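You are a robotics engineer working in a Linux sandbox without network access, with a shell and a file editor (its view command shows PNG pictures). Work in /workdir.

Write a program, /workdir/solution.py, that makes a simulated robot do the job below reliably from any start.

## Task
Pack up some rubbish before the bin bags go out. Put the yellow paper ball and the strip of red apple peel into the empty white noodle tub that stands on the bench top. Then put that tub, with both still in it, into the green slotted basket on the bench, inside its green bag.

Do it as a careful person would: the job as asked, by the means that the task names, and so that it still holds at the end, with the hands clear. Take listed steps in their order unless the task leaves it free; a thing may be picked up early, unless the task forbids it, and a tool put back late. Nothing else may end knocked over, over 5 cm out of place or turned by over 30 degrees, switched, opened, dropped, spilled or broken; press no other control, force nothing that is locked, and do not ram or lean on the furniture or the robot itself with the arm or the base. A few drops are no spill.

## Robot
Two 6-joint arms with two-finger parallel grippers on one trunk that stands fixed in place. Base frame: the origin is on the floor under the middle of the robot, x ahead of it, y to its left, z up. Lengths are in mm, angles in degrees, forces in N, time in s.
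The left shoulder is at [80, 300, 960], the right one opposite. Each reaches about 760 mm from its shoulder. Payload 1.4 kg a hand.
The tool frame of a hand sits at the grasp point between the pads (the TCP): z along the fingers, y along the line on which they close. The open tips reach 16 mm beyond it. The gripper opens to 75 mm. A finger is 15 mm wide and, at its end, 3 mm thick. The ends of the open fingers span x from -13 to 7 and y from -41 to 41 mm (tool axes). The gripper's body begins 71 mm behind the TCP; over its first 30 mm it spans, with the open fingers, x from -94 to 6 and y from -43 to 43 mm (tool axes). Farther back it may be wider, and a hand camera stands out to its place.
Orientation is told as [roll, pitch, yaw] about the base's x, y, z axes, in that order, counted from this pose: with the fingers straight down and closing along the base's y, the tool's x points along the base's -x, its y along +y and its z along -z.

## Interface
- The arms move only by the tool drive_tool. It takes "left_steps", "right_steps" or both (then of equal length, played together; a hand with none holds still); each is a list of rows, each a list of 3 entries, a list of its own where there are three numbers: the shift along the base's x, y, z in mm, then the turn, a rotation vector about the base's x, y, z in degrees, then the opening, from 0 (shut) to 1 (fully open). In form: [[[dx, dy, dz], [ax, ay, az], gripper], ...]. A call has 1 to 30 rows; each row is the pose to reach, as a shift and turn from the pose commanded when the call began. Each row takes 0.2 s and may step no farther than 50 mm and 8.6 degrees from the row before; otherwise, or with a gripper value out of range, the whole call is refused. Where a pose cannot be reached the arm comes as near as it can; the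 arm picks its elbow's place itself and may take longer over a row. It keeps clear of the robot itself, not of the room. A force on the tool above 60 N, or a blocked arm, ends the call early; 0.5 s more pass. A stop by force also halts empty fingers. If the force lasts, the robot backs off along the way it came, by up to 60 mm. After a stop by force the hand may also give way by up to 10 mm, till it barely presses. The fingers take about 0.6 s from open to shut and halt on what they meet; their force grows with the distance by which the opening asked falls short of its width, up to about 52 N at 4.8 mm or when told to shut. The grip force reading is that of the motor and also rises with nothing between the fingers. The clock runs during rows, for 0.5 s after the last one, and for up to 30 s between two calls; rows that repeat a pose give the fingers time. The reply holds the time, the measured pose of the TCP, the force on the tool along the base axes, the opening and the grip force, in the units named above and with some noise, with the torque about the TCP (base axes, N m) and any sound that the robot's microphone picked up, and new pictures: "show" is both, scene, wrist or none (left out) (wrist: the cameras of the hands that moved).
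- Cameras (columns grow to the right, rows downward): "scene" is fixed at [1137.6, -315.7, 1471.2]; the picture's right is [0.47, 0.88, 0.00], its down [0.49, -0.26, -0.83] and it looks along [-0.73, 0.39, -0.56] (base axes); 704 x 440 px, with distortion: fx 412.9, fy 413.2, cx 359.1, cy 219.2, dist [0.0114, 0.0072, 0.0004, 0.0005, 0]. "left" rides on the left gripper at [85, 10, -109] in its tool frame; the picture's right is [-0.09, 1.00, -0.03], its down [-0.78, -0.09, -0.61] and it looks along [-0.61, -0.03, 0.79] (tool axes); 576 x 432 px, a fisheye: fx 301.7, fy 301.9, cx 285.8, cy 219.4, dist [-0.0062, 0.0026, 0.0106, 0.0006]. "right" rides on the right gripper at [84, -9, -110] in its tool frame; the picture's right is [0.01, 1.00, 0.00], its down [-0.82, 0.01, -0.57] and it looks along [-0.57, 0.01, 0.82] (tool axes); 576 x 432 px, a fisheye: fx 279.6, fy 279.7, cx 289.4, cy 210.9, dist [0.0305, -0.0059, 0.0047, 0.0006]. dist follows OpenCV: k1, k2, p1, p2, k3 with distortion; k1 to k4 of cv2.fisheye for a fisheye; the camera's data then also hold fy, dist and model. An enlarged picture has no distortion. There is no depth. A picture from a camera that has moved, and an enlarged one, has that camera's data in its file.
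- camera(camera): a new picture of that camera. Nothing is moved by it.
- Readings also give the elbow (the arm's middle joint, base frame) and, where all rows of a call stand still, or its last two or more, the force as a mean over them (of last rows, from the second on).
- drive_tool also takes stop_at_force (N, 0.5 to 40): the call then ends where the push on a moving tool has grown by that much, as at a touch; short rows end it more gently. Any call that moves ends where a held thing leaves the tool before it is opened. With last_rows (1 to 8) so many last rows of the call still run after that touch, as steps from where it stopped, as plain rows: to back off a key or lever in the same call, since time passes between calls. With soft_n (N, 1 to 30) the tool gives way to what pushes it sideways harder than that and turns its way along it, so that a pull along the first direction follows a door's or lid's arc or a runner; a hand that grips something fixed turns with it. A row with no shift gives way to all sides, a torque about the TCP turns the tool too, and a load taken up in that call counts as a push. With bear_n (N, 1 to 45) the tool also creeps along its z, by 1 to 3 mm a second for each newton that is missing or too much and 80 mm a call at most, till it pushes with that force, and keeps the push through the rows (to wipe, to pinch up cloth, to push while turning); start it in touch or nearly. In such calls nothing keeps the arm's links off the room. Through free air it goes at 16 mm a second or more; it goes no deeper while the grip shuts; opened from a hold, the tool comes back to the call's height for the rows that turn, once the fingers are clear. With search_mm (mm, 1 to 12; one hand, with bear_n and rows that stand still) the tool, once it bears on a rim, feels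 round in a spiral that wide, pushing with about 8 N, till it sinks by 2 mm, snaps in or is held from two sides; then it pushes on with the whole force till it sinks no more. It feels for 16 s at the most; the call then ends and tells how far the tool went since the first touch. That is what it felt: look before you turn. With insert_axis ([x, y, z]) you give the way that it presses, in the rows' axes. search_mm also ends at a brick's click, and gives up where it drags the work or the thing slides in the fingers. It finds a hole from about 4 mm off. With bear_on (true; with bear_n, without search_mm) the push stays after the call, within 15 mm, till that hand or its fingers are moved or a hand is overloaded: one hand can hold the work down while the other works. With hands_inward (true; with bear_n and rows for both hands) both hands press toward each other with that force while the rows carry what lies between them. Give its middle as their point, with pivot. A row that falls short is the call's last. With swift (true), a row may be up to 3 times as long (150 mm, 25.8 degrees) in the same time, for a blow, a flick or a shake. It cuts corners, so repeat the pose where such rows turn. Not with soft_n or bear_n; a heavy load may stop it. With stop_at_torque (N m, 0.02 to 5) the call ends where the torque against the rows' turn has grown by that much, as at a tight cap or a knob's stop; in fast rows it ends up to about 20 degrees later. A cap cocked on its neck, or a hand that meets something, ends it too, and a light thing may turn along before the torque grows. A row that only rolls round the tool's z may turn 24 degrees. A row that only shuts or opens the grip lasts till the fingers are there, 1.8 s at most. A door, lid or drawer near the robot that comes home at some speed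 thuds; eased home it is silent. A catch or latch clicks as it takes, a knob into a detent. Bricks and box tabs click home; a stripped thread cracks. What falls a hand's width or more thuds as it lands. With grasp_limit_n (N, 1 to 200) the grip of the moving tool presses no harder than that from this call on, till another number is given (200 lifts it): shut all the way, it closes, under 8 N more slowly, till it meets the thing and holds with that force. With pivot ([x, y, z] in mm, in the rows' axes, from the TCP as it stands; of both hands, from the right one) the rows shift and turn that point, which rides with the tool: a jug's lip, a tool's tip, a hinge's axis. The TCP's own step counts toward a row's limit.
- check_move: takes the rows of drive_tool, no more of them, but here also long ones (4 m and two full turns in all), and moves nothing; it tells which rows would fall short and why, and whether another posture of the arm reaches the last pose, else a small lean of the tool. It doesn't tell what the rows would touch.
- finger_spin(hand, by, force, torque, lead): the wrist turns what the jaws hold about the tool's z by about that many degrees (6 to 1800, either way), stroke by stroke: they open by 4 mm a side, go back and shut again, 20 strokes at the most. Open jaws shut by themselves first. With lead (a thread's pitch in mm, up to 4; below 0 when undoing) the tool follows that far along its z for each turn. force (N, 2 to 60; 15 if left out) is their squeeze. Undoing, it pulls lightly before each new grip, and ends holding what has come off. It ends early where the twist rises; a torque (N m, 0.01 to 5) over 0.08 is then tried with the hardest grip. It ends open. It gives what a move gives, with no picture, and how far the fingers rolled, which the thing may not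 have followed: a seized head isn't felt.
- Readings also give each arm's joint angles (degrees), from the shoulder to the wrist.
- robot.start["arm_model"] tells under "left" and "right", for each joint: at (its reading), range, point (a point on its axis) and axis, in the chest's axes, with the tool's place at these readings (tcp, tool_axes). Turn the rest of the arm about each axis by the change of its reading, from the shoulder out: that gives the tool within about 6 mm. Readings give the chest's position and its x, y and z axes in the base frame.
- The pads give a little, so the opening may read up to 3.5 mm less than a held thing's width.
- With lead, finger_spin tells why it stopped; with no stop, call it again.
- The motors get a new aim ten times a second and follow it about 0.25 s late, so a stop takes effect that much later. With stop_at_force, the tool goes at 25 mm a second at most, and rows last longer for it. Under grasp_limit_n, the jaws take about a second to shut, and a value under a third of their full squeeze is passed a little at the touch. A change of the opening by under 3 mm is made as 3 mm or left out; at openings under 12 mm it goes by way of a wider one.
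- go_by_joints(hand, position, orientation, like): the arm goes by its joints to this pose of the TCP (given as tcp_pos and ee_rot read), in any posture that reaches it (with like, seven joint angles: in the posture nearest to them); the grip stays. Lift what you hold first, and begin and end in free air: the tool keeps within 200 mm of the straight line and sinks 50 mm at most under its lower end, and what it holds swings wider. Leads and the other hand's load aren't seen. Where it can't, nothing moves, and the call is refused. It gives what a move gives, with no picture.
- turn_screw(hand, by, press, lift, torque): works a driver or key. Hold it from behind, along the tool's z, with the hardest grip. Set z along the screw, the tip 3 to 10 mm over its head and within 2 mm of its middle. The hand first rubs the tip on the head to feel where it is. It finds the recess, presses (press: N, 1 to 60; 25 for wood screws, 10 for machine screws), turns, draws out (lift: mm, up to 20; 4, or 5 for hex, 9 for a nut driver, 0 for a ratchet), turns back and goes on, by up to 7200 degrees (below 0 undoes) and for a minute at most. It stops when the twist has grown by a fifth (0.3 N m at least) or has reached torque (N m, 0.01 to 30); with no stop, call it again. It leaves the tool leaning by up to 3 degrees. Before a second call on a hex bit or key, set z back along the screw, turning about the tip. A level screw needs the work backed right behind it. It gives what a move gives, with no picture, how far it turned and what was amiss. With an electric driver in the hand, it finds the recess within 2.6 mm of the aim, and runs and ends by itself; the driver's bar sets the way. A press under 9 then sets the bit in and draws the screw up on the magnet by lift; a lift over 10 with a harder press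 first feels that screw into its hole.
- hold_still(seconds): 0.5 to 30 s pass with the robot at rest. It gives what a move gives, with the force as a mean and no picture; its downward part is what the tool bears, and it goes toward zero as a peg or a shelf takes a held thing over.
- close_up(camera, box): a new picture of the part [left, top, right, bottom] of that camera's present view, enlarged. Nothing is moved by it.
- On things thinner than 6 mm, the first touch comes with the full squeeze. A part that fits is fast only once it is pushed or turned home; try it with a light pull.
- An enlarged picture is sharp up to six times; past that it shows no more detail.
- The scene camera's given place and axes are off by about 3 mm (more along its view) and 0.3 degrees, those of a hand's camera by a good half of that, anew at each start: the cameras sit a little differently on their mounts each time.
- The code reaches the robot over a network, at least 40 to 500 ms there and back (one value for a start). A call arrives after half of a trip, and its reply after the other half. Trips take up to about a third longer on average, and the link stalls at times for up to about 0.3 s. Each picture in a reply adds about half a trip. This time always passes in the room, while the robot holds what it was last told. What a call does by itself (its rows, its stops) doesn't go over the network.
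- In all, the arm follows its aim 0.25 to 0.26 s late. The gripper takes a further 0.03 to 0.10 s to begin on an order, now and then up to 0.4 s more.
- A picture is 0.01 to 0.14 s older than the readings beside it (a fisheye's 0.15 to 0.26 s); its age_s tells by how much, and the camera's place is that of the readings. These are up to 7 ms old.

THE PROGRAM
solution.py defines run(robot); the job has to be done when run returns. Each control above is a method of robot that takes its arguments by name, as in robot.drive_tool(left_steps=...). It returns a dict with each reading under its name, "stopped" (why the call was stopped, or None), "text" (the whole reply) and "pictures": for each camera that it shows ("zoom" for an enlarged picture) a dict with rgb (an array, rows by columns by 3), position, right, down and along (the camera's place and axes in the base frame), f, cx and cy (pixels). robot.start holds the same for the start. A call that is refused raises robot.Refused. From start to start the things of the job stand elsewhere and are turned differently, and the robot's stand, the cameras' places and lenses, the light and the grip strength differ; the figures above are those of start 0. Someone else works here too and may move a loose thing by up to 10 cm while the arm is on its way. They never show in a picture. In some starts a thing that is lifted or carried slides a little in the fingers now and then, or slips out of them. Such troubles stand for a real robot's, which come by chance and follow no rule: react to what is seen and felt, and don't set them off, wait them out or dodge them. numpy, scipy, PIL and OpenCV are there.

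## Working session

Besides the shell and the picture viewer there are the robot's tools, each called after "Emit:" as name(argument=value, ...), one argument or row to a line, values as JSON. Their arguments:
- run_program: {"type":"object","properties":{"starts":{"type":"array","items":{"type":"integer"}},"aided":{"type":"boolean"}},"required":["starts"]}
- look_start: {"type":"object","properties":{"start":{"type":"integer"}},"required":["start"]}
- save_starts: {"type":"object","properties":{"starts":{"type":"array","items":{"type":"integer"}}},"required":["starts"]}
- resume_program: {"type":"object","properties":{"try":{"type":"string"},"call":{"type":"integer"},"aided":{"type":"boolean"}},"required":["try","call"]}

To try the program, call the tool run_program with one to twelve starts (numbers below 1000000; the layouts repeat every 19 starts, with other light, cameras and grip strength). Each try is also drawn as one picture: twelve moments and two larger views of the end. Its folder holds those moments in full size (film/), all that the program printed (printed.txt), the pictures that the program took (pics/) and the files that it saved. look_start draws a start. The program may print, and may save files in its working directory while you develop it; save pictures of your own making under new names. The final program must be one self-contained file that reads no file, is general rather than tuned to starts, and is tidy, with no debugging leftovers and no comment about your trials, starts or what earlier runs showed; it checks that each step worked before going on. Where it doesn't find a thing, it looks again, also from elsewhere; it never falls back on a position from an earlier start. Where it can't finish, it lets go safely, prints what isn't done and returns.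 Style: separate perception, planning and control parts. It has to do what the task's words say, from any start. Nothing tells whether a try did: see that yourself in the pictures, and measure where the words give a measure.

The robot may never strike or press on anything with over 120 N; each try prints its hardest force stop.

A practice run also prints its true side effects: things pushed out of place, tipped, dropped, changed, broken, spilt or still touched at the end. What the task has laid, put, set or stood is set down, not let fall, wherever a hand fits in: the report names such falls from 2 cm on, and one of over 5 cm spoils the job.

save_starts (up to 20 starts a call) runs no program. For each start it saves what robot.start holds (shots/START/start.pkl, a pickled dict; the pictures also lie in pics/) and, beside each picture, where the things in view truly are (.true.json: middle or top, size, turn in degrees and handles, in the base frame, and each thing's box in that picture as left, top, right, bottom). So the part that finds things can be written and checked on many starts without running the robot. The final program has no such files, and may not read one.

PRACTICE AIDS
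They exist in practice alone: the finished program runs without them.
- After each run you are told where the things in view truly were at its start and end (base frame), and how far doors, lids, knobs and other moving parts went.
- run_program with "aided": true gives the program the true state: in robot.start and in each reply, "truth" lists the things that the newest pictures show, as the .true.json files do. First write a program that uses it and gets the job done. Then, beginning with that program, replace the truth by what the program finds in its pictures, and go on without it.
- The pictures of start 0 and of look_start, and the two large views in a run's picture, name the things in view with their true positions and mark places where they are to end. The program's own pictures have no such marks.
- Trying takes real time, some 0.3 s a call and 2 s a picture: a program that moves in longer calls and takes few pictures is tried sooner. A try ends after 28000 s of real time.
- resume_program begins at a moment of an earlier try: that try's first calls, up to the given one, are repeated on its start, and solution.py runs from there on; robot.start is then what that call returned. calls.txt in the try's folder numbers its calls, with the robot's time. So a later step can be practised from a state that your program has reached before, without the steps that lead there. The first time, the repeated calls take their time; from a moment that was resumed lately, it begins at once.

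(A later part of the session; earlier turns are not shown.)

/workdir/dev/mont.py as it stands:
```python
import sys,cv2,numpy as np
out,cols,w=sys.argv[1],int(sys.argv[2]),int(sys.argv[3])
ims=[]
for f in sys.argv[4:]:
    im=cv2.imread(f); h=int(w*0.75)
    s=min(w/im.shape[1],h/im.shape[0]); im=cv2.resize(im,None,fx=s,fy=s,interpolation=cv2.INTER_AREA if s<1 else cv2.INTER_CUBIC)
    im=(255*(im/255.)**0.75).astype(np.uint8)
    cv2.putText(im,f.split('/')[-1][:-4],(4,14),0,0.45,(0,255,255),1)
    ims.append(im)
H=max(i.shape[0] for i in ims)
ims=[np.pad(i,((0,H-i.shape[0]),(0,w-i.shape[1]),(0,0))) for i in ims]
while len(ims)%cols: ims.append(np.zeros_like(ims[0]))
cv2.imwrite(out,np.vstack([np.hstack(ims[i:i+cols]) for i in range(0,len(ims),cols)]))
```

View /workdir/view/a.png

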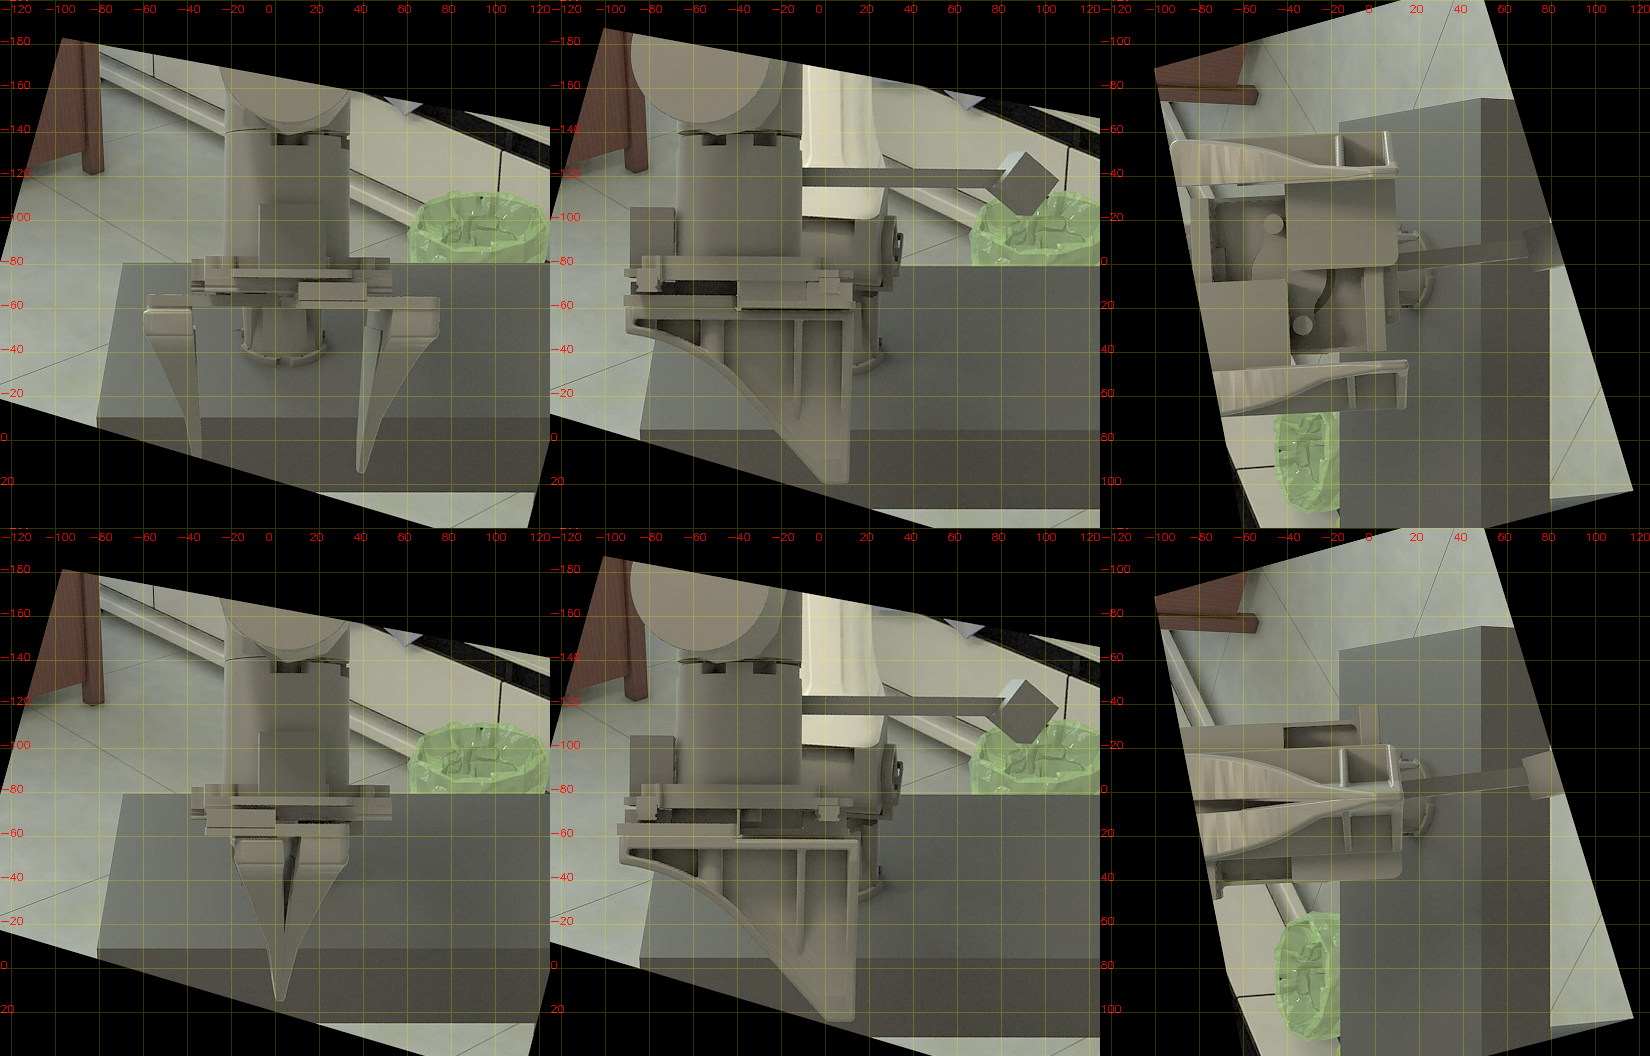

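```bash
cd /workdir && cat > dev/prof.py <<'E'
import pickle,numpy as np,cv2
log=pickle.load(open('runs/002_start0/log.pkl','rb'))
def draw(p,circ,S=1.5):
    im=cv2.resize(p['rgb'][:,:,::-1],None,fx=S,fy=S,interpolation=cv2.INTER_CUBIC)
    im=(255*(im/255.)**0.7).astype(np.uint8)
    for (x,y,z,r) in circ:
        a=np.linspace(0,6.283,90);X=np.c_[x+r*np.cos(a),y+r*np.sin(a),z+0*a]
        d=X-p['position'];zz=d@p['along'];u=p['cx']+p['f']*(d@p['right'])/zz;v=p['cy']+p['f']*(d@p['down'])/zz
        for U,V in zip(u,v): cv2.circle(im,(int((U+.5)*S),int((V+.5)*S)),1,(0,0,255),-1)
    return im
a=draw(log[-3]['pictures']['zoom'],[(543,267,760,78),(543,267,967,103.5),(543,267,970,94),(661,518,760,78),(661,518,967,103.5),(661,518,970,94)])
b=draw(log[-2]['pictures']['zoom'],[(466,57,760,50),(466,57,845,61.2)])
cv2.imwrite('view/a.png',np.hstack([a[:,250:],b[:,280:860]]))
print(log[2]['truth'][:3])
E
python3 dev/prof.py
```

```text
[{'name': 'paper ball', 'centre': [667.0, -192.0, 784.0], 'size': [60.0, 55.0, 48.0], 'yaw': -10.0, 'tilt': 0, 'foot_top_z': [760.0, 808.0]}, {'name': 'noodle tub', 'centre': [466.0, 57.0, 803.0], 'size': [124.0, 121.0, 85.0], 'yaw': -34.0, 'tilt': 0, 'foot_top_z': [760.0, 845.0]}, {'name': 'apple peel', 'centre': [570.0, -241.0, 766.0], 'size': [48.0, 15.0, 11.0], 'yaw': -175.0, 'tilt': 0, 'foot_top_z': [760.0, 771.0]}]
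```

View /workdir/view/a.png

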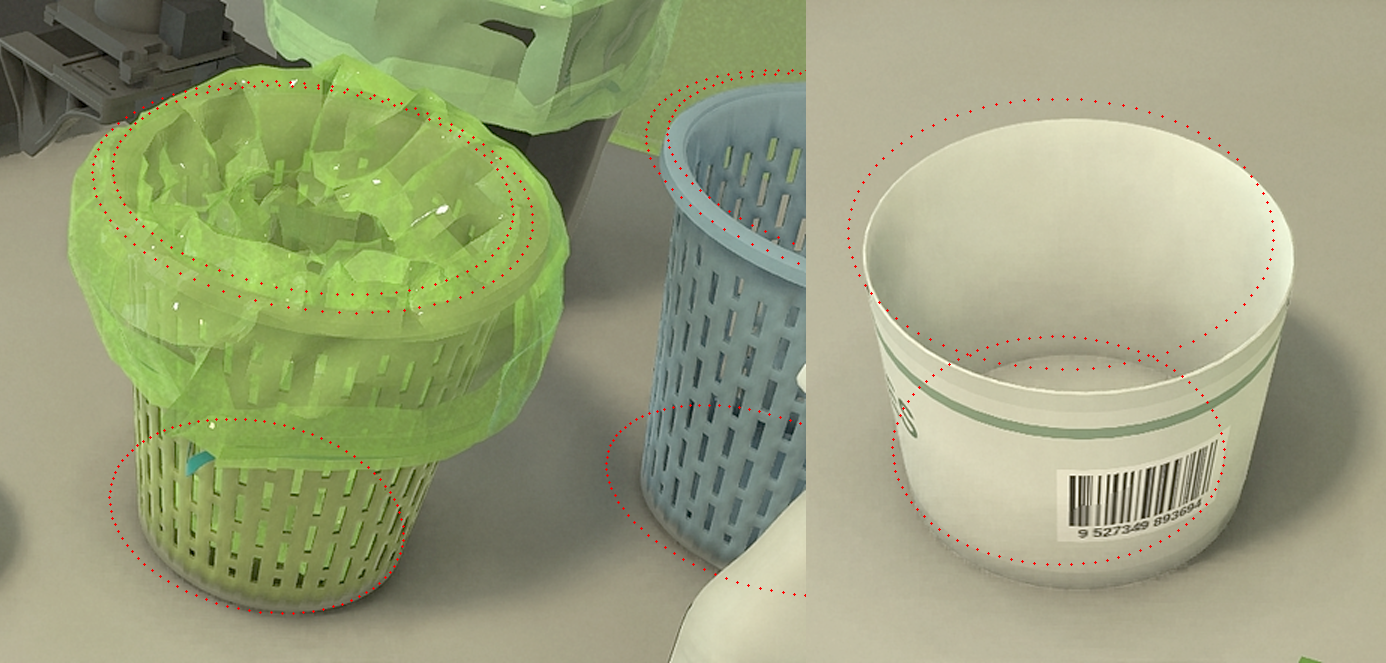

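```bash
cd /workdir
cat > dev/k.py <<'E'
import numpy as np
from scipy.spatial.transform import Rotation as Rot
R0=np.diag([-1.,1,-1])
LO=np.array([-148,-88,2,-88,2,-118.]);HI=np.array([173,118,175,88,178,118.])
def ik(P,R,by):
    P=np.asarray(P,float);W=P+R@np.array([-44,0,-166.3])
    dx,dy=W[...,0]-60,W[...,1]-by
    q1=np.arctan2(dy,dx);c,s=np.cos(q1),np.sin(q1)
    z=R[...,2];zr=z[...,0]*c+z[...,1]*s;zt=-z[...,0]*s+z[...,1]*c
    th=np.arctan2(zr,-z[...,2])
    a=np.stack([np.cos(th)*c,np.cos(th)*s,np.sin(th)],-1)
    q6=np.arctan2((a*R[...,1]).sum(-1),-(a*R[...,0]).sum(-1))
    r=np.hypot(dx,dy)-20-74*np.sin(th);h=W[...,2]-960+74*np.cos(th)
    D=np.hypot(r,h);L1,L2=264,252.24
    e=np.arccos(np.clip((D*D-L1*L1-L2*L2)/(2*L1*L2),-1,1))
    q2=np.arctan2(r,h)-np.arctan2(L2*np.sin(e),L1+L2*np.cos(e));q3=e+np.arctan2(60,245)
    q4=np.pi-th-q2-q3
    return np.degrees(np.stack([q1,q2,q3,q4,np.pi/2-np.arcsin(zt),q6],-1)),D
def hand_pts(w):
    prof=[(6,16,2),(-7,16,2),(6,-10,7),(-26,-8,6),(7,-30,16),(-46,-33,17),(7,-48,25),(-62,-45,23),(-94,-54,25),(-94,-68,25),(7,-68,25)]
    p=[(x,s*(w/2+t),z,0) for x,z,t in prof for s in(-1,1)]
    p+=[(x,y,z,0) for x in(-84,-44,0) for y in(-43,43) for z in(-71,-84)]
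    p+=[(x,y,z,0) for x in(-94,6) for y in(-36,36) for z in(-64,-80)]
    p+=[(-94,y,-110,0) for y in(-15,15)]+[(-44,0,z,29) for z in(-113,-140,-166)]
    p+=[(x,x/9,-122,5) for x in(0,15,30,45,60,75)]+[(89,11,-118,16)]
    return np.array(p,float)
E
cat > dev/opt.py <<'E'
import sys;sys.path.insert(0,'dev')
from k import *
from scipy.optimize import differential_evolution as de
print(ik([480.1,-309.4,1046.5],Rot.from_euler('xyz',[0,0,0],degrees=True).as_matrix()@R0,-300),ik([397.3,-298.6,941.8],Rot.from_euler('xyz',[-.9,-.1,-89],degrees=True).as_matrix()@R0,-300))
H=hand_pts(12)
a=np.linspace(0,2*np.pi,24,endpoint=False)
T=np.vstack([np.c_[52*np.cos(a),52*np.sin(a),0*a],np.c_[61.5*np.cos(a),61.5*np.sin(a),85+0*a],[[0,0,42]]])
def seg(r,z,a,b):
    d=np.array(b)-a;t=np.clip(((r-a[0])*d[0]+(z-a[1])*d[1])/(d@d),0,1);return np.hypot(r-a[0]-t*d[0],z-a[1]-t*d[1])
def clear(X):
    r=np.hypot(X[...,0],X[...,1]);z=X[...,2]
    u=68+26*np.minimum(z,210)/210-r;v=z-210
    return np.where((u>0)&(v>0),np.hypot(u,v),np.maximum(u,v))
def ev(x,s,dist,c,verbose=False):
    x=x.reshape(7,-1);P=x[:3].T
    R=(Rot.from_rotvec(np.c_[x[3],x[4],0*x[3]],degrees=True)*Rot.from_euler('z',x[5][:,None],degrees=True)).as_matrix()@R0
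    Rg=(Rot.from_euler('x',-s*6.4,degrees=True)*Rot.from_euler('y',x[6][:,None],degrees=True)).as_matrix()@R0
    Pg=np.array([0,s*61,85-3.])
    Rt=R@Rg.transpose(0,2,1)
    TT=P[:,None]+np.einsum('nij,kj->nki',Rt,T-Pg);HH=P[:,None]+np.einsum('nij,kj->nki',R,H[:,:3])
    ch=(clear(HH)-H[:,3]).min(1);ct=np.minimum(clear(TT).min(1),TT[...,2].min(1))
    q,D=ik(P+[60+dist,300,760],R,300)
    pen=np.maximum(0,c-ch)+np.maximum(0,5-ct)+np.maximum(0,D-505)+np.maximum(0,q-HI+4).sum(1)+np.maximum(0,LO+4-q).sum(1)
    if verbose: print(dist,c,s,'x',x.ravel().round(),'fall',(TT[0,-1,2]-46).round(),'tubtilt',np.degrees(np.arccos(Rt[0,2,2])).round(),'pen',pen.round(1),q.round(),D.round())
    return TT[:,-1,2]+20*pen
for c in(4,10,16):
 for dist in(400,480,550):
  for s in(-1,1):
    best=min((de(ev,[(-80,80),(-80,80),(80,220),(-40,40),(-40,40),(-125,125),(-35,35)],args=(s,dist,c),vectorized=True,updating='deferred',popsize=25,maxiter=250,polish=False,seed=k) for k in range(2)),key=lambda r:r.fun)
    ev(best.x,s,dist,c,True)
E
time python3 dev/opt.py
```

```text
(array([ -1.16032471,  53.65761369,  13.76078511, 112.58160119,
        90.        ,  -1.16032471]), np.float64(551.4595203552115)) (array([-7.0708857 , 16.30529116, 94.56857853, 70.00318223, 90.22535096,
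       81.93162452]), np.float64(393.1876730886731))
400 4 -1 x [ -9. -38. 133. -24.  -5.   4.  11.] fall 23.0 tubtilt 34.0 pen [0.] [[  5.  35.  82.  60. 114.  -1.]] [427.]
400 4 1 x [ -4.  43. 128.  18. -11. -10.   2.] fall 20.0 tubtilt 28.0 pen [0.] [[-2. 30. 90. 50. 72. 10.]] [407.]
480 4 -1 x [ 35. -11. 134.   3. -25.  89.   9.] fall 23.0 tubtilt 34.0 pen [0.] [[  3.  35.  84.  36.  88. -85.]] [423.]
480 4 1 x [ -1.  40. 130.  19. -12. -10.  -3.] fall 21.0 tubtilt 28.0 pen [0.] [[-3. 50. 56. 63. 71.  9.]] [481.]
550 4 -1 x [ 38.  -1. 133.  10. -22. 106.  11.] fall 23.0 tubtilt 34.0 pen [0.] [[   1.   54.   50.   54.   80. -103.]] [491.]
550 4 1 x [ 33.  18. 131.  -0. -24. -70.  -6.] fall 21.0 tubtilt 29.0 pen [0.] [[-2. 60. 39. 57. 89. 68.]] [504.]
400 10 -1 x [  8. -40. 136. -21. -18.  43.  32.] fall 28.0 tubtilt 46.0 pen [0.] [[  7.  25.  98.  40. 112. -39.]] [383.]
400 10 1 x [  37.    1.  134.  -14.  -23. -109.   11.] fall 24.0 tubtilt 36.0 pen [0.] [[ -0.  17. 110.  30. 103. 106.]] [346.]
480 10 -1 x [  8. -40. 135. -21. -18.  43.  33.] fall 28.0 tubtilt 46.0 pen [0.] [[  6.  43.  70.  50. 112. -41.]] [456.]
480 10 1 x [-12.  35. 134.  26.  -7.  -3.  11.] fall 24.0 tubtilt 36.0 pen [0.] [[-5. 55. 47. 73. 64. -1.]] [495.]
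550 10 -1 x [ 40.  -7. 135.   9. -26. 113.  35.] fall 28.0 tubtilt 47.0 pen [0.] [[   1.   48.   63.   43.   81. -110.]] [470.]
550 10 1 x [ 19.  31. 135.  11. -24. -53.  10.] fall 24.0 tubtilt 36.0 pen [0.] [[-4. 59. 40. 57. 77. 51.]] [503.]
400 16 -1 x [ -2. -42. 145. -22. -16.  32.  31.] fall 38.0 tubtilt 46.0 pen [0.] [[  6.  26.  95.  45. 114. -29.]] [392.]
400 16 1 x [ 10.  42. 136.  18. -22. -47.  32.] fall 30.0 tubtilt 48.0 pen [0.] [[ -6.  22. 103.  34.  71.  44.]] [367.]
480 16 -1 x [  9. -42. 144. -18. -21.  48.  34.] fall 38.0 tubtilt 48.0 pen [0.] [[  5.  39.  74.  46. 109. -47.]] [446.]
480 16 1 x [-14.  41. 135.  26.  -9. -16.  34.] fall 30.0 tubtilt 49.0 pen [0.] [[-5. 50. 57. 66. 64. 13.]] [480.]
550 16 -1 x [ 40. -11. 144.  10. -25. 110.  32.] fall 38.0 tubtilt 47.0 pen [0.] [[   0.   50.   56.   49.   80. -107.]] [482.]
550 16 1 x [ 14.  39. 136.  14. -24. -54.  31.] fall 30.0 tubtilt 47.0 pen [0.] [[-4. 58. 42. 57. 75. 53.]] [500.]
real	0m26.445s
user	0m25.381s
sys	0m1.217s
```

```bash
cd /workdir && mkdir -p src && cat > src/a_head.py <<'E'
"""Put the yellow paper ball and the apple peel into the noodle tub, then the tub into the green basket.

Lengths are in mm and angles in degrees, in the robot's base frame unless a name says otherwise.
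"""
from dataclasses import dataclass, field

import cv2
import numpy as np
from scipy import ndimage
from scipy.optimize import differential_evolution, least_squares
from scipy.spatial.transform import Rotation


@dataclass(frozen=True)
class Vessel:
    """An open, truncated cone."""
    foot: float
    rim: float
    height: float

    def radius_at(self, z):
        return self.foot + (self.rim - self.foot) * np.clip(z / self.height, 0, 1)


TUB = Vessel(foot=51.5, rim=61.2, height=85.0)
BASKET_INSIDE = Vessel(foot=68.0, rim=94.0, height=210.0)
BASKET_WITH_BAG = Vessel(foot=85.0, rim=128.0, height=232.0)
BALL_RADIUS = 28.0
BALL_MIDDLE = 24.0
PEEL_MIDDLE = 6.0
UP = np.array([0.0, 0.0, 1.0])


def unit(v):
    return v / np.linalg.norm(v, axis=-1, keepdims=True)


def turn(axes, *angles):
    """Rotation matrices from fixed-axis Euler angles, which may be arrays."""
    return Rotation.from_euler(axes, np.stack(np.broadcast_arrays(*angles), -1), degrees=True).as_matrix()


def turn_by(vector):
    return Rotation.from_rotvec(np.array(vector, float), degrees=True).as_matrix()


def turn_between(start, end):
    """Rotation vector, in base axes, that takes one orientation to the other."""
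    return Rotation.from_matrix(end @ np.swapaxes(start, -1, -2)).as_rotvec(degrees=True)


def ring(radius, z, count):
    angle = np.linspace(0, 2 * np.pi, count, endpoint=False)
    return np.c_[radius * np.cos(angle), radius * np.sin(angle), np.full(count, float(z))]


def excess(value):
    return np.maximum(value, 0.0)


@dataclass
class Pose:
    """A frame, or a stack of frames: origin p, and axes as the columns of R."""
    p: np.ndarray
    R: np.ndarray

    def place(self, points):
        """Points of this frame, given as rows, in the outer frame."""
        return self.p[..., None, :] + np.asarray(points, float) @ np.swapaxes(self.R, -1, -2)

    def point(self, point):
        return self.p + self.R @ np.asarray(point, float)

    def local(self, points):
        return (points - self.p) @ self.R

    def times(self, other):
        return Pose(self.point(other.p), self.R @ other.R)

    def inverse(self):
        return Pose(-self.p @ self.R, self.R.T)

    def shifted(self, shift):
        return Pose(self.p + shift, self.R)

    def toward(self, other, part):
        return Pose(self.p + part * (other.p - self.p), turn_by(part * turn_between(self.R, other.R)) @ self.R)

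E
cat > src/c_plan.py <<'E'

# ---------------------------------------------------------------------------------------------
# Planning
# ---------------------------------------------------------------------------------------------

FINGERS_DOWN = np.diag([-1.0, 1.0, -1.0])
FULL_OPENING = 75.0


class Kinematics:
    """Closed-form model of one arm: base swing, shoulder, elbow, wrist pitch, wrist swing, roll."""
    LOW = np.array([-140.0, -88, 2, -88, 2, -118])
    HIGH = np.array([140.0, 118, 175, 88, 178, 118])
    SHOULDER_AHEAD, UPPER_ARM, FOREARM, WRIST_LINK = 20.0, 264.0, 252.24, 74.0
    FOREARM_BEND = np.arctan2(60, 245)
    WRIST_IN_TOOL = np.array([-44.0, 0.0, -166.3])
    LONGEST_STRETCH = 503.0

    def __init__(self, model, chest):
        self.base = np.array([*model["point"][0][:2], model["point"][1][2]]) + chest

    def bearing(self, point):
        return np.degrees(np.arctan2(point[1] - self.base[1], point[0] - self.base[0]))

    def joints(self, pose):
        """Joint angles for the poses, and by how much each pose is out of range (0 if it is within)."""
        wrist = pose.point(self.WRIST_IN_TOOL) - self.base
        swing = np.arctan2(wrist[..., 1], wrist[..., 0])
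        c, s, z = np.cos(swing), np.sin(swing), pose.R[..., 2]
        lean = np.arctan2(z[..., 0] * c + z[..., 1] * s, -z[..., 2])
        aside = np.arcsin(np.clip(z[..., 1] * c - z[..., 0] * s, -1, 1))
        ahead = np.stack([np.cos(lean) * c, np.cos(lean) * s, np.sin(lean)], -1)
        roll = np.arctan2((ahead * pose.R[..., 1]).sum(-1), -(ahead * pose.R[..., 0]).sum(-1))
        out = np.hypot(wrist[..., 0], wrist[..., 1]) - self.SHOULDER_AHEAD - self.WRIST_LINK * np.sin(lean)
        up = wrist[..., 2] + self.WRIST_LINK * np.cos(lean)
        stretch, a, b = np.hypot(out, up), self.UPPER_ARM, self.FOREARM
        bend = np.arccos(np.clip((stretch ** 2 - a * a - b * b) / (2 * a * b), -1, 1))
        shoulder = np.arctan2(out, up) - np.arctan2(b * np.sin(bend), a + b * np.cos(bend))
        elbow = bend + self.FOREARM_BEND
        q = np.degrees(np.stack([swing, shoulder, elbow, np.pi - lean - shoulder - elbow, np.pi / 2 - aside, roll], -1))
        beyond = (excess(q - self.HIGH + 5) + excess(self.LOW + 5 - q)).sum(-1)
        return q, beyond + excess(stretch - self.LONGEST_STRETCH)

    def frames(self, q):
        """The tool's pose and the places of the elbow, the forearm's end, the wrist and the wrist's motor."""
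        swing, shoulder, elbow, pitch, aside, roll = np.moveaxis(q, -1, 0)
        heading = turn("z", swing)

        def link(angle, length):
            return heading @ turn("y", angle) @ UP * length

        at_elbow = self.base + heading[..., 0] * self.SHOULDER_AHEAD + link(shoulder, self.UPPER_ARM)
        at_pitch = at_elbow + link(shoulder + elbow - np.degrees(self.FOREARM_BEND), self.FOREARM)
        total = shoulder + elbow + pitch
        wrist = at_pitch + link(total, self.WRIST_LINK)
        R = heading @ turn("zxy", -roll, 90 - aside, total - 180) @ FINGERS_DOWN
        return Pose(wrist - R @ self.WRIST_IN_TOOL, R), at_elbow, at_pitch, wrist, wrist + link(total - 90, 55)

    def pose(self, q):
        return self.frames(q)[0]

    def link_spheres(self, q):
        """Centres and radii of spheres that cover the arm from the elbow to the wrist."""
        _, elbow, pitch, wrist, motor = self.frames(q)
        centres = [elbow + t * (pitch - elbow) for t in np.linspace(0, 1, 6)] + [wrist, motor]
        return np.stack(centres, -2), np.full(len(centres), 38.0)


def strung(corners, step=14.0):
    """Points along a polyline."""
    corners = np.array(corners, float)
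    parts = [np.linspace(a, b, int(np.linalg.norm(b - a) / step) + 1, endpoint=False)
             for a, b in zip(corners, corners[1:])]
    return np.vstack(parts + [corners[-1:]])


class HandShape:
    """Spheres (x, y, z, radius), in the tool frame, along the edges of the hand and of its camera."""
    FINGER_EDGE = strung([(7, 25, -68), (7, 25, -48), (7, 16, -30), (6, 7, -10), (6, 2, 16), (-7, 2, 16),
                          (-26, 6, -8), (-46, 17, -33), (-62, 23, -45), (-94, 25, -54), (-94, 25, -68)])
    PLATE_EDGE = strung([(6, 0, -64), (6, 36, -64), (0, 43, -72), (-84, 43, -72), (-94, 36, -64), (-94, 0, -64),
                         (-94, 15, -110), (-84, 43, -84), (0, 43, -84)], 25)

    def __init__(self, camera_at):
        housing = camera_at + [7, 0, -9]
        stick = strung([(-15, 0, housing[2] - 4), housing - [0, 0, 4]], 20)
        self.camera = np.vstack([np.c_[stick, np.full(len(stick), 6.0)], [*housing, 16.0]])

    def body(self, opening):
        half = np.vstack([self.FINGER_EDGE + [0, opening / 2, 0], self.PLATE_EDGE])
        edges = np.vstack([half, half * [1, -1, 1]])
        motor = [(-44, 0, z, 29) for z in (-110, -135)]
        return np.vstack([np.c_[edges, np.zeros(len(edges))], motor])

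    def whole(self, opening):
        return np.vstack([self.body(opening), self.camera])


def room_outside(vessel, foot, points):
    """Distance from the points to a vessel taken as solid; negative within it."""
    d = points - foot
    aside = np.hypot(d[..., 0], d[..., 1]) - vessel.radius_at(d[..., 2])
    above = d[..., 2] - vessel.height
    return np.where((aside > 0) & (above > 0), np.hypot(aside, above), np.maximum(aside, above))


def room_inside(vessel, foot, points):
    """Distance to a vessel's wall for points that have to stay within it or above it."""
    d = points - foot
    aside = vessel.radius_at(d[..., 2]) - np.hypot(d[..., 0], d[..., 1])
    above = d[..., 2] - vessel.height
    return np.where((aside > 0) & (above > 0), np.hypot(aside, above), np.maximum(aside, above))


def least_room(room, pose, spheres):
    return (room(pose.place(spheres[:, :3])) - spheres[:, 3]).min(-1)


@dataclass
class Obstacles:
    """Upright things on the bench, as (vessel, foot) pairs."""
    solids: list = field(default_factory=list)

    def room(self, points):
        free = np.full(points.shape[:-1], 1000.0)
        for vessel, foot in self.solids:
            free = np.minimum(free, room_outside(vessel, foot, points))
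        return free


def best_of(cost, bounds, rounds=70, first=None):
    """Global minimum of a cost that takes one row for each variable and one column for each candidate."""
    found = differential_evolution(lambda x: cost(x.reshape(len(bounds), -1)), bounds, vectorized=True,
                                   updating="deferred", popsize=25, maxiter=rounds, tol=0, polish=False,
                                   seed=0, x0=first)
    return found.x, found.fun


def hand_axes(yaw, pitch, roll):
    """Fingers down, pitched so that the camera sinks, rolled so that one finger sinks, then yawed."""
    return turn("yxz", -pitch, roll, yaw) @ FINGERS_DOWN


def backed_off(pose, distance):
    """The pose withdrawn along a line halfway between the fingers' own direction and the vertical."""
    return pose.shifted(distance * unit(UP - pose.R[..., 2]))


TUB_POINTS = np.vstack([ring(TUB.foot, 0, 16), ring(TUB.rim, TUB.height, 16)])
TUB_FLARE = np.degrees(np.arctan2(TUB.rim - TUB.foot, TUB.height))


def rim_grip(side, pitch, yaw=0.0):
    """The tool's pose, in the tub's frame, with the tub's wall between the pads."""
    R = hand_axes(yaw, pitch, -side * TUB_FLARE)
    return Pose(turn("z", yaw) @ np.array([0, side * (TUB.rim - 0.8), TUB.height - 3.0]), R)


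def tub_spheres(tub_in_tool):
    return np.c_[tub_in_tool.place(TUB_POINTS), np.zeros(len(TUB_POINTS))]


class Planner:
    """Chooses poses and paths for one arm. Each choice comes with a cost; from IMPOSSIBLE on it is no good."""
    IMPOSSIBLE = 150.0

    def __init__(self, kinematics, shape):
        self.kin, self.shape = kinematics, shape

    def strain(self, pose):
        return 30 * self.kin.joints(pose)[1]

    def room(self, pose, spheres, obstacles):
        centres, radii = self.kin.link_spheres(self.kin.joints(pose)[0])
        return np.minimum(least_room(obstacles.room, pose, spheres), (obstacles.room(centres) - radii).min(-1))

    def approach_cost(self, pose, opening, bench, obstacles, way):
        """Cost of being out of reach or too near to something, at a grasp and on the way in to it."""
        spheres = self.shape.whole(opening)
        upper = spheres[spheres[:, 2] < -30]
        cost = 8 * excess(20 - least_room(lambda x: x[..., 2] - bench, pose, upper))
        for at in (pose, backed_off(pose, way / 2), backed_off(pose, way)):
            room = self.room(at, spheres, obstacles)
            cost = cost + self.strain(at) + 0.6 * excess(22 - room) + 5 * excess(8 - room)
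        return cost

    def ball_grasp(self, middle, obstacles):
        bearing = self.kin.bearing(middle)

        def pose_of(x):
            R = hand_axes(bearing + x[0], x[1], x[2])
            return Pose(middle - R @ np.array([-3.0, 0, 5]), R)

        def cost(x):
            taste = 0.05 * abs(x[0]) + 0.01 * (x[1] - 15) ** 2 + 0.06 * x[2] ** 2
            return taste + self.approach_cost(pose_of(x), FULL_OPENING, middle[2] - BALL_MIDDLE, obstacles, 100)

        x, value = best_of(cost, [(-125, 125), (-25, 55), (-25, 25)], 30)
        return pose_of(x), value

    def peel_grasp(self, middle, heading, opening, obstacles):
        """Across the strip, with the lower fingertip on the bench."""
        bearing, bench = self.kin.bearing(middle), middle[2] - PEEL_MIDDLE
        tips = [(x, y, 16) for x in (-7, 6) for y in (-9, 9)]

        def pose_of(x):
            R = hand_axes(bearing + x[0], x[1], x[2])
            pose = Pose(middle - R @ np.array([-2.0, 0, 11]), R)
            return pose.shifted((bench - pose.place(tips)[..., 2].min(-1))[..., None] * UP)

        def cost(x):
            askew = (bearing + x[0] - heading + 90) % 180 - 90
            taste = 0.03 * abs(x[0]) + 0.008 * (x[1] - 10) ** 2 + 0.12 * x[2] ** 2 + 0.06 * askew ** 2
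            return taste + self.approach_cost(pose_of(x), opening, bench, obstacles, 90)

        x, value = best_of(cost, [(-125, 125), (-25, 55), (-25, 25)], 40)
        return pose_of(x), value

    def tub_grasp(self, foot, side, pitch, opening, obstacles):
        yaws = np.arange(-180.0, 180.0, 3.0)
        poses = rim_grip(side, pitch, yaws).shifted(foot)
        cost = self.approach_cost(poses, opening, foot[2], obstacles, 50) + 0.03 * abs(self.kin.joints(poses)[0][:, 5])
        best = cost.argmin()
        return Pose(poses.p[best], poses.R[best]), cost[best]

    def release_in_tub(self, foot, load, opening, ball, obstacles):
        """The pose that brings the load (spheres in the tool frame) nearest to the tub's floor."""
        bearing, body = self.kin.bearing(foot), self.shape.body(opening)
        whole, middle = self.shape.whole(opening), load[:, :3].mean(0)

        def pose_of(x):
            R = hand_axes(bearing + x[3], x[4], x[5])
            return Pose(foot + x[:3].T - R @ middle, R)

        def inside(points):
            return room_inside(TUB, foot, points)

        def around(points):
            return np.minimum(room_outside(TUB, foot, points), points[..., 2] - foot[2] - 25)

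        def cost(x):
            pose = pose_of(x)
            fall = least_room(lambda points: points[..., 2] - foot[2], pose, load) - 6
            total = abs(fall) + 10 * excess(-fall) + 10 * excess(fall - 32) + 0.01 * abs(x[3]) + 0.004 * x[5] ** 2
            total += self.strain(pose) + self.strain(pose.shifted(25 * UP))
            total += 4 * excess(6 - least_room(inside, pose, body)) + 4 * excess(4 - least_room(inside, pose, load))
            total += 4 * excess(10 - least_room(around, pose, self.shape.camera))
            total += 3 * excess(12 - self.room(pose, whole, obstacles))
            if ball is None:
                return total + 0.25 * excess(20 - np.hypot(x[0], x[1]))
            gap = least_room(lambda points: np.linalg.norm(points - ball, axis=-1), pose, np.vstack([body, load]))
            return total + 3 * excess(BALL_RADIUS - gap)

        x, value = best_of(cost, [(-40, 40), (-40, 40), (5, 90), (-125, 125), (-10, 55), (-30, 30)])
        return pose_of(x), value

    def above(self, pose, point, height):
        """A reachable pose that has a point of the tool frame straight above its present place."""
        target, bearing = pose.point(point) + height * UP, np.radians(self.kin.bearing(pose.p))
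        leans = np.array(sorted(np.arange(-30.0, 62.0, 2.0), key=abs))
        R = turn_by(np.outer(leans, [np.sin(bearing), -np.cos(bearing), 0])) @ pose.R
        poses = Pose(target - R @ np.asarray(point, float), R)
        best = self.strain(poses).argmin()
        return Pose(poses.p[best], R[best])

    def way_into_basket(self, foot, tub_in_tool, opening):
        """Poses that lower the held tub from above the bag to as deep in the basket as the hand fits."""
        bearing, hand, tub = self.kin.bearing(foot), self.shape.whole(opening), tub_spheres(tub_in_tool)
        middle = tub_in_tool.point([0, 0, TUB.height / 2])

        def pose_of(x):
            R = turn("zxyz", x[3], x[4], x[5], bearing) @ FINGERS_DOWN
            return Pose(foot + x[:3].T - R @ middle, R)

        def inside(points):
            return room_inside(BASKET_INSIDE, foot, points)

        def measures(x):
            pose = pose_of(x)
            tilt = np.degrees(np.arccos(np.clip((pose.R @ tub_in_tool.R)[..., 2, 2], -1, 1)))
            lowest = least_room(lambda points: points[..., 2] - foot[2], pose, tub)
            return self.strain(pose), least_room(inside, pose, hand), least_room(inside, pose, tub), tilt, lowest

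        def final_cost(x):
            strain, hand_room, tub_room, tilt, lowest = measures(x)
            tight = excess(10 - hand_room) + excess(6 - tub_room) + excess(4 - lowest)
            return x[2] - TUB.height / 2 + strain + 10 * tight + 0.2 * tilt + 2 * excess(tilt - 28)

        x, value = best_of(final_cost, [(-40, 40), (-40, 40), (45, 150), (-110, 110), (-35, 35), (-45, 25)], 120)
        way = [x]
        while measures(way[-1])[4] < BASKET_WITH_BAG.height + 15:
            below = way[-1]

            def step_cost(x, below=below):
                strain, hand_room, tub_room, tilt, _ = measures(x)
                change = ((x.T - below) ** 2 @ [1, 1, 0, 3, 3, 3]) * 0.02
                tight = 0.1 * excess(22 - hand_room) ** 2 + 0.1 * excess(20 - tub_room) ** 2
                return strain + change + tight + 0.01 * tilt ** 2 + 0.004 * (x[0] ** 2 + x[1] ** 2)

            centre, span = below + [0, 0, 22, 0, 0, 0], np.array([15, 15, 0.01, 6, 8, 10])
            way.append(best_of(step_cost, list(zip(centre - span, centre + span)), 20)[0])
        return [pose_of(x) for x in reversed(way)], value

    def path(self, start, goal, spheres, bench, obstacles):
        """Poses from start to goal along straight lines in joint space, by way of higher ones where needed."""
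        def lifted(pose, height):
            return self.kin.joints(self.above(pose, np.zeros(3), height))[0]

        def room(q):
            pose = self.kin.pose(q)
            return np.minimum(self.room(pose, spheres, obstacles), least_room(lambda x: x[..., 2] - bench - 45, pose, spheres))

        first, last = self.kin.joints(start)[0], self.kin.joints(goal)[0]
        heights = (0, 40, 80, 130, 190)
        ups, downs = [lifted(start, h) for h in heights], [lifted(goal, h) for h in heights]
        ends = np.minimum(room(np.array([first, last])), 25)
        best, least = None, np.inf
        for up in ups:
            for down in downs:
                q = strung([first, up, down, last], 4.0)
                run = np.r_[0, np.cumsum(np.linalg.norm(np.diff(q, axis=0), axis=1))]
                wanted = np.minimum(25, np.minimum(ends[0] + run, ends[1] + run[-1] - run))
                cost = run[-1] + 12 * excess(wanted - room(q)).max()
                if cost < least:
                    best, least = q, cost
        return [self.kin.pose(q) for q in best[1:]]

E
cat > src/d_arm.py <<'E'

# ---------------------------------------------------------------------------------------------
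# Control
# ---------------------------------------------------------------------------------------------

class Arm:
    """One arm: turns absolute poses into the robot's relative rows and keeps the latest readings."""
    MOST_ROWS = 30

    def __init__(self, robot, side):
        self.robot, self.side, self.reading = robot, side, robot.start
        self.aim = self.pose
        self.opening = self.width
        self.kin = Kinematics(robot.start["arm_model"][side], np.array(robot.start["chest position"]))
        self.shape = HandShape(self.pose.local(np.array(robot.start["pictures"][side]["position"])))
        self.plan = Planner(self.kin, self.shape)

    @property
    def pose(self):
        return Pose(np.array(self.reading[self.side + "_tcp_pos"], float),
                    turn("xyz", *self.reading[self.side + "_ee_rot"]) @ FINGERS_DOWN)

    @property
    def width(self):
        return self.reading[self.side + "_gripper_width"]

    def drive(self, poses, **options):
        """Play one pose a row. Tells whether all rows ran."""
        grip = float(np.clip(self.opening / FULL_OPENING, 0, 1))
        for first in range(0, len(poses), self.MOST_ROWS):
            part = poses[first:first + self.MOST_ROWS]
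            rows = [[(pose.p - self.aim.p).tolist(), turn_between(self.aim.R, pose.R).tolist(), grip] for pose in part]
            self.reading = self.robot.drive_tool(**{self.side + "_steps": rows}, **options)
            if self.reading["stopped"]:
                self.aim = self.pose
                return False
            self.aim = part[-1]
        return True

    def follow(self, way, speed=160.0, **options):
        """Move through the poses, easing in and out; speed is in mm a second, and a degree counts as 4 mm."""
        way = [self.aim] + list(way)
        lengths = [max(np.linalg.norm(b.p - a.p), 4.5 * np.linalg.norm(turn_between(a.R, b.R)), 1e-6)
                   for a, b in zip(way, way[1:])]
        run = np.r_[0, np.cumsum(lengths)]
        count = int(np.ceil(run[-1] / (0.2 * speed))) + 2
        pace = np.minimum(1, np.minimum(np.arange(count) + 1, count - np.arange(count)) / 3)
        marks = np.interp(np.cumsum(pace) / pace.sum() * run[-1], run, np.arange(len(way)))
        index = np.minimum(marks.astype(int), len(way) - 2)
        return self.drive([way[i].toward(way[i + 1], mark - i) for i, mark in zip(index, marks)], **options)

    def settle(self, goal, tolerance=1.5):
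        """Take out the lag of the soft joints, so that the readings show the goal."""
        for _ in range(2):
            miss = goal.p - self.pose.p
            if np.linalg.norm(miss) < tolerance:
                break
            self.drive([self.aim.shifted(np.clip(miss, -12, 12))] * 2)

    def grip(self, opening, force=None):
        self.opening = opening
        self.drive([self.aim] * 2, **({} if force is None else {"grasp_limit_n": force}))

E
cat > src/x_log.py <<'E'

import pickle as _pk, time as _tm
class Logged:
    def __init__(s, robot):
        s.r=robot; s.start=robot.start; s.Refused=robot.Refused; s.log=[('start',{},robot.start)]; s.n=0
    def __getattr__(s,name):
        def f(**k):
            r=getattr(s.r,name)(**k); s.n+=1; s.log.append((name,k,r))
            if name=='drive_tool':
                for h in('left','right'):
                    if h+'_steps' in k:
                        print(f"  #{s.n} t{r['t']} {h[0]} n{len(k[h+'_steps'])} d{np.round(k[h+'_steps'][-1][0]).tolist()} p{r[h+'_tcp_pos']} r{r[h+'_ee_rot']} F{r[h+'_wrist_force']} w{r[h+'_gripper_width']} g{r[h+'_grip_force']}",r['stopped'] or '',[l for l in r['text'].split('\n') if 'ound' in l or 'short' in l] or '')
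            return r
        return f
    def save(s):
        for _,_,r in s.log:
            for p in r.get('pictures',{}).values():
                p['png']=cv2.imencode('.png',p.pop('rgb'))[1]
        _pk.dump(s.log,open('log.pkl','wb'))
_run=run
def run(robot):
    np.set_printoptions(precision=1,suppress=True)
    L=Logged(robot)
    try: _run(L)
    finally: L.save()
E
cat > src/e_aided.py <<'E'

def run(robot):
    s=robot.start
    def T(name,r=s,size=None):
        c=[t for t in r['truth'] if t['name']==name and (size is None or t['size'][0]==size)]
        return min(c,key=lambda t:t['centre'][1]) if c else None
    tub=T('noodle tub');bench=tub['foot_top_z'][0]
    foot=np.array(tub['centre'][:2]+[bench]);bf=np.array(T('waste basket')['centre'][:2]+[bench])
    ball=np.array(T('paper ball',size=60)['centre']);peel=T('apple peel')
    L,R=Arm(robot,'left'),Arm(robot,'right')
    sc=s['pictures']['scene']
    def zoom(X,mm):
        d=np.array(X)-sc['position']; z=d@sc['along'];u,v=sc['cx']+sc['f']*(d@sc['right'])/z, sc['cy']+sc['f']*(d@sc['down'])/z;h=mm*sc['f']/z
        return robot.close_up(camera='scene',box=[max(0,int(u-h*1.6)),max(0,int(v-h)),min(704,int(u+h*1.6)),min(440,int(v+h))])
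    def look(A): 
        r=robot.camera(camera=A.side);print('   truth',[(t['name'],t['centre'],t.get('tilt')) for t in (T('paper ball',r,60),T('apple peel',r),T('noodle tub',r),T('waste basket',r)) if t]);return r
    ob=Obstacles([(BASKET_WITH_BAG,bf),(TUB,foot)]);ob1=Obstacles([(BASKET_WITH_BAG,bf)])
    def go(A,goal,load=None,o=ob,speed=160):
        sp=A.shape.whole(A.opening)
        if load is not None: sp=np.vstack([sp,load])
        A.follow(A.plan.path(A.aim,goal,sp,bench,o),speed)
    L.grip(0)
    up=L.plan.above(L.aim,np.zeros(3),max(0,1050-L.aim.p[2]))
    L.follow([up,L.kin.pose(np.array([0,-25,95,75,90,0.]))]);L.grip(75);look(L)
    zoom(bf+[0,0,120],170);zoom(foot+[0,0,40],90);zoom(ball,70);zoom(peel['centre'],70)
    inball=None
    for name in('ball','peel'):
        t=_tm.time()
        if name=='ball': g,c=R.plan.ball_grasp(ball,ob);R.opening=75
        else: g,c=R.plan.peel_grasp(np.array(peel['centre']),peel['yaw'],40,ob);R.opening=45
        print(name,c,g.p,R.kin.joints(g),_tm.time()-t)
        go(R,backed_off(g,100));look(R)
        R.follow([backed_off(g,45)],100);R.settle(backed_off(g,45));look(R)
        R.follow([g.shifted(R.aim.p-R.pose.p)],60);look(R);zoom(g.p,80)
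        R.grip(0,10);w=R.width
        R.follow([backed_off(g,100)],100);look(R)
        load=np.array([[-3,0,5,BALL_RADIUS]]) if name=='ball' else np.c_[g.local(np.array(peel['centre'])+np.outer([-18,0,18],unit(np.cross(g.R[:,1],UP)))),[7,7,7]]
        t=_tm.time();rel,c=R.plan.release_in_tub(foot,load,w+10,inball,ob1);print('rel',c,rel.point(load[:,:3].mean(0))-foot,R.kin.joints(rel),_tm.time()-t)
        m=load[:,:3].mean(0);h=bench+135-rel.point(m)[2]
        way=[R.plan.above(rel,m,h*k) for k in(1,.75,.5,.25,0)]
        go(R,way[0],load);R.settle(way[0]);look(R);zoom(foot+[0,0,80],110)
        lag=R.aim.p-R.pose.p
        R.follow([p.shifted(lag) for p in way],80);look(R);zoom(foot+[0,0,80],110)
        R.grip(w+10);R.follow(way[::-1],100);r=look(R)
        b=T('paper ball',r,60);inball=np.array(b['centre']) if b else None
    go(R,R.kin.pose(np.array([-10,-10,100,70,90,0.])))
    r=zoom(foot+[0,0,40],90);foot=np.array(T('noodle tub',r)['centre'][:2]+[bench])
    opts=[]
    for side in(1,-1):
      for pitch in(0,15):
        t=_tm.time();g,c=L.plan.tub_grasp(foot,side,pitch,40,ob1);tt=rim_grip(side,pitch).inverse()
        way,c2=L.plan.way_into_basket(bf,tt,14);print(side,pitch,c,c2,_tm.time()-t);opts.append((c+c2,g,tt,way))
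    _,g,tt,way=min(opts,key=lambda o:o[0])
    for p in way: print(p.p-bf,L.kin.joints(p),np.degrees(np.arccos((p.R@tt.R)[2,2])))
    L.opening=45
    go(L,L.plan.above(g,np.zeros(3),90));look(L);L.follow([backed_off(g,35)],100);L.settle(backed_off(g,35));look(L)
    L.follow([g.shifted(L.aim.p-L.pose.p)],60);look(L);L.grip(0,20);look(L)
    L.follow([L.plan.above(g,np.zeros(3),50)],80);look(L);zoom(foot+[0,0,80],110)
    go(L,way[0],tub_spheres(tt),ob1,110);L.settle(way[0]);look(L);zoom(bf+[0,0,200],200)
    lag=L.aim.p-L.pose.p;n=len(way)
    for part in(way[:n//2],way[n//2:-2],way[-2:]):
        L.follow([p.shifted(lag) for p in part],50);look(L);zoom(bf+[0,0,150],200)
    L.grip(14);look(L);zoom(bf+[0,0,150],200)
    L.follow(way[::-1],80);look(L);zoom(bf+[0,0,150],200)
    robot.hold_still(seconds=3);look(L)
E
cat src/a_head.py src/c_plan.py src/d_arm.py src/e_aided.py src/x_log.py > solution.py
python3 - <<'E'
import solution as S,numpy as np,pickle,time
np.set_printoptions(precision=1,suppress=True)
class Rb: start=pickle.load(open('shots/0/start.pkl','rb'))
A=S.Arm(Rb,'left');q=np.array([[10,20,80,40,70,33.],[0,-25,95,75,90,0.]]);print(A.kin.joints(A.kin.pose(q)),A.kin.pose(q[1]).p)
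bf=np.array([543,267,760.]);foot=np.array([466,57,760.]);ob=S.Obstacles([(S.BASKET_WITH_BAG,bf),(S.TUB,foot)]);ob1=S.Obstacles(ob.solids[:1])
t=time.time();tt=S.rim_grip(1,0).inverse();way,c=A.plan.way_into_basket(bf,tt,14);print(c,time.time()-t)
for p in way: print(p.p-bf,A.kin.joints(p),np.degrees(np.arccos((p.R@tt.R)[2,2])))
g,c=A.plan.tub_grasp(foot,1,0,40,ob1);print(g.p,c)
t=time.time();print(len(A.plan.path(g,way[0],A.shape.whole(0),760,ob1)),time.time()-t)
R=S.Arm(Rb,'right')
for f in(lambda:R.plan.ball_grasp(np.array([667,-192,784.]),ob),lambda:R.plan.peel_grasp(np.array([570,-241,766.]),-175,40,ob),lambda:R.plan.release_in_tub(foot,np.array([[-3,0,5,28.]]),62,None,ob1)):
    t=time.time();g,c=f();print(g.p,c,R.kin.joints(g),time.time()-t)
E
```

```text
(array([[ 10.,  20.,  80.,  40.,  70.,  33.],
       [  0., -25.,  95.,  75.,  90.,   0.]]), array([0., 0.])) [[ 279.9  300.  1117.4]]Traceback (most recent call last):
  File "<stdin>", line 6, in <module>
  File "/workdir/solution.py", line 356, in way_into_basket
    bearing, hand, tub = self.kin.bearing(foot), self.shape.whole(opening), tub_spheres(tub_in_tool)
                                                                            ~~~~~~~~~~~^^^^^^^^^^^^^
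  File "/workdir/solution.py", line 248, in tub_spheres
    return np.c_[tub_in_tool.place(TUB_POINTS), np.zeros(len(TUB_POINTS))]
           ~~~~~^^^^^^^^^^^^^^^^^^^^^^^^^^^^^^^^^^^^^^^^^^^^^^^^^^^^^^^^^^
    res = self.concatenate(tuple(objs), axis=axis)
ValueError: all the input arrays must have same number of dimensions, but the array at index 0 has 3 dimension(s) and the array at index 1 has 2 dimension(s)
```

```bash
cd /workdir && python3 - <<'E'
s=open('src/a_head.py').read()
s=s.replace('''    return Rotation.from_euler(axes, np.stack(np.broadcast_arrays(*angles), -1), degrees=True).as_matrix()
''','''    angles = np.stack(np.broadcast_arrays(*angles), -1)
    matrices = Rotation.from_euler(axes, angles.reshape(-1, len(axes)), degrees=True).as_matrix()
    return matrices.reshape(*angles.shape[:-1], 3, 3)
''')
open('src/a_head.py','w').write(s)
E
cat src/a_head.py src/c_plan.py src/d_arm.py src/e_aided.py src/x_log.py > solution.py
cat > dev/t1.py <<'E'
import sys;sys.path.insert(0,'.')
import solution as S,numpy as np,pickle,time
np.set_printoptions(precision=1,suppress=True)
class Rb: start=pickle.load(open('shots/0/start.pkl','rb'))
A=S.Arm(Rb,'left')
bf=np.array([543,267,760.]);foot=np.array([466,57,760.]);ob=S.Obstacles([(S.BASKET_WITH_BAG,bf),(S.TUB,foot)]);ob1=S.Obstacles(ob.solids[:1])
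t=time.time();tt=S.rim_grip(1,0).inverse();way,c=A.plan.way_into_basket(bf,tt,14);print(c,time.time()-t)
for p in way: print(p.p-bf,A.kin.joints(p),np.degrees(np.arccos((p.R@tt.R)[2,2])))
g,c=A.plan.tub_grasp(foot,1,0,40,ob1);print(g.p,c)
t=time.time();print(len(A.plan.path(g,way[0],A.shape.whole(0),760,ob1)),time.time()-t)
R=S.Arm(Rb,'right')
for f in(lambda:R.plan.ball_grasp(np.array([667,-192,784.]),ob),lambda:R.plan.peel_grasp(np.array([570,-241,766.]),-175,40,ob),lambda:R.plan.release_in_tub(foot,np.array([[-3,0,5,28.]]),62,None,ob1)):
    t=time.time();g,c=f();print(g.p,c,R.kin.joints(g),time.time()-t)
E
python3 dev/t1.py
```

```text
Traceback (most recent call last):
  File "/workdir/solution.py", line 223, in <lambda>
    found = differential_evolution(lambda x: cost(x.reshape(len(bounds), -1)), bounds, vectorized=True,
                                             ~~~~^^^^^^^^^^^^^^^^^^^^^^^^^^^^
  File "/workdir/solution.py", line 375, in final_cost
    strain, hand_room, tub_room, tilt, lowest = measures(x)
                                                ~~~~~~~~^^^
  File "/workdir/solution.py", line 369, in measures
    pose = pose_of(x)
  File "/workdir/solution.py", line 362, in pose_of
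    R = turn("zxyz", x[3], x[4], x[5], bearing) @ FINGERS_DOWN
        ~~~~^^^^^^^^^^^^^^^^^^^^^^^^^^^^^^^^^^^
  File "/workdir/solution.py", line 41, in turn
    matrices = Rotation.from_euler(axes, angles.reshape(-1, len(axes)), degrees=True).as_matrix()
               ~~~~~~~~~~~~~~~~~~~^^^^^^^^^^^^^^^^^^^^^^^^^^^^^^^^^^^^^^^^^^^^^^^^^^^
  File "scipy/spatial/transform/_rotation.pyx", line 1413, in scipy.spatial.transform._rotation.Rotation.from_euler
ValueError: Expected axis specification to be a non-empty string of upto 3 characters, got zxyz

The above exception was the direct cause of the following exception:

Traceback (most recent call last):
  File "/workdir/dev/t1.py", line 7, in <module>
    t=time.time();tt=S.rim_grip(1,0).inverse();way,c=A.plan.way_into_basket(bf,tt,14);print(c,time.time()-t)
                                                     ~~~~~~~~~~~~~~~~~~~~~~^^^^^^^^^^
  File "/workdir/solution.py", line 379, in way_into_basket
    x, value = best_of(final_cost, [(-40, 40), (-40, 40), (45, 150), (-110, 110), (-35, 35), (-45, 25)], 120)
               ~~~~~~~^^^^^^^^^^^^^^^^^^^^^^^^^^^^^^^^^^^^^^^^^^^^^^^^^^^^^^^^^^^^^^^^^^^^^^^^^^^^^^^^^^^^^^^
  File "/workdir/solution.py", line 223, in best_of
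    found = differential_evolution(lambda x: cost(x.reshape(len(bounds), -1)), bounds, vectorized=True,
RuntimeError: The map-like callable must be of the form f(func, iterable), returning a sequence of numbers the same length as 'iterable'
```

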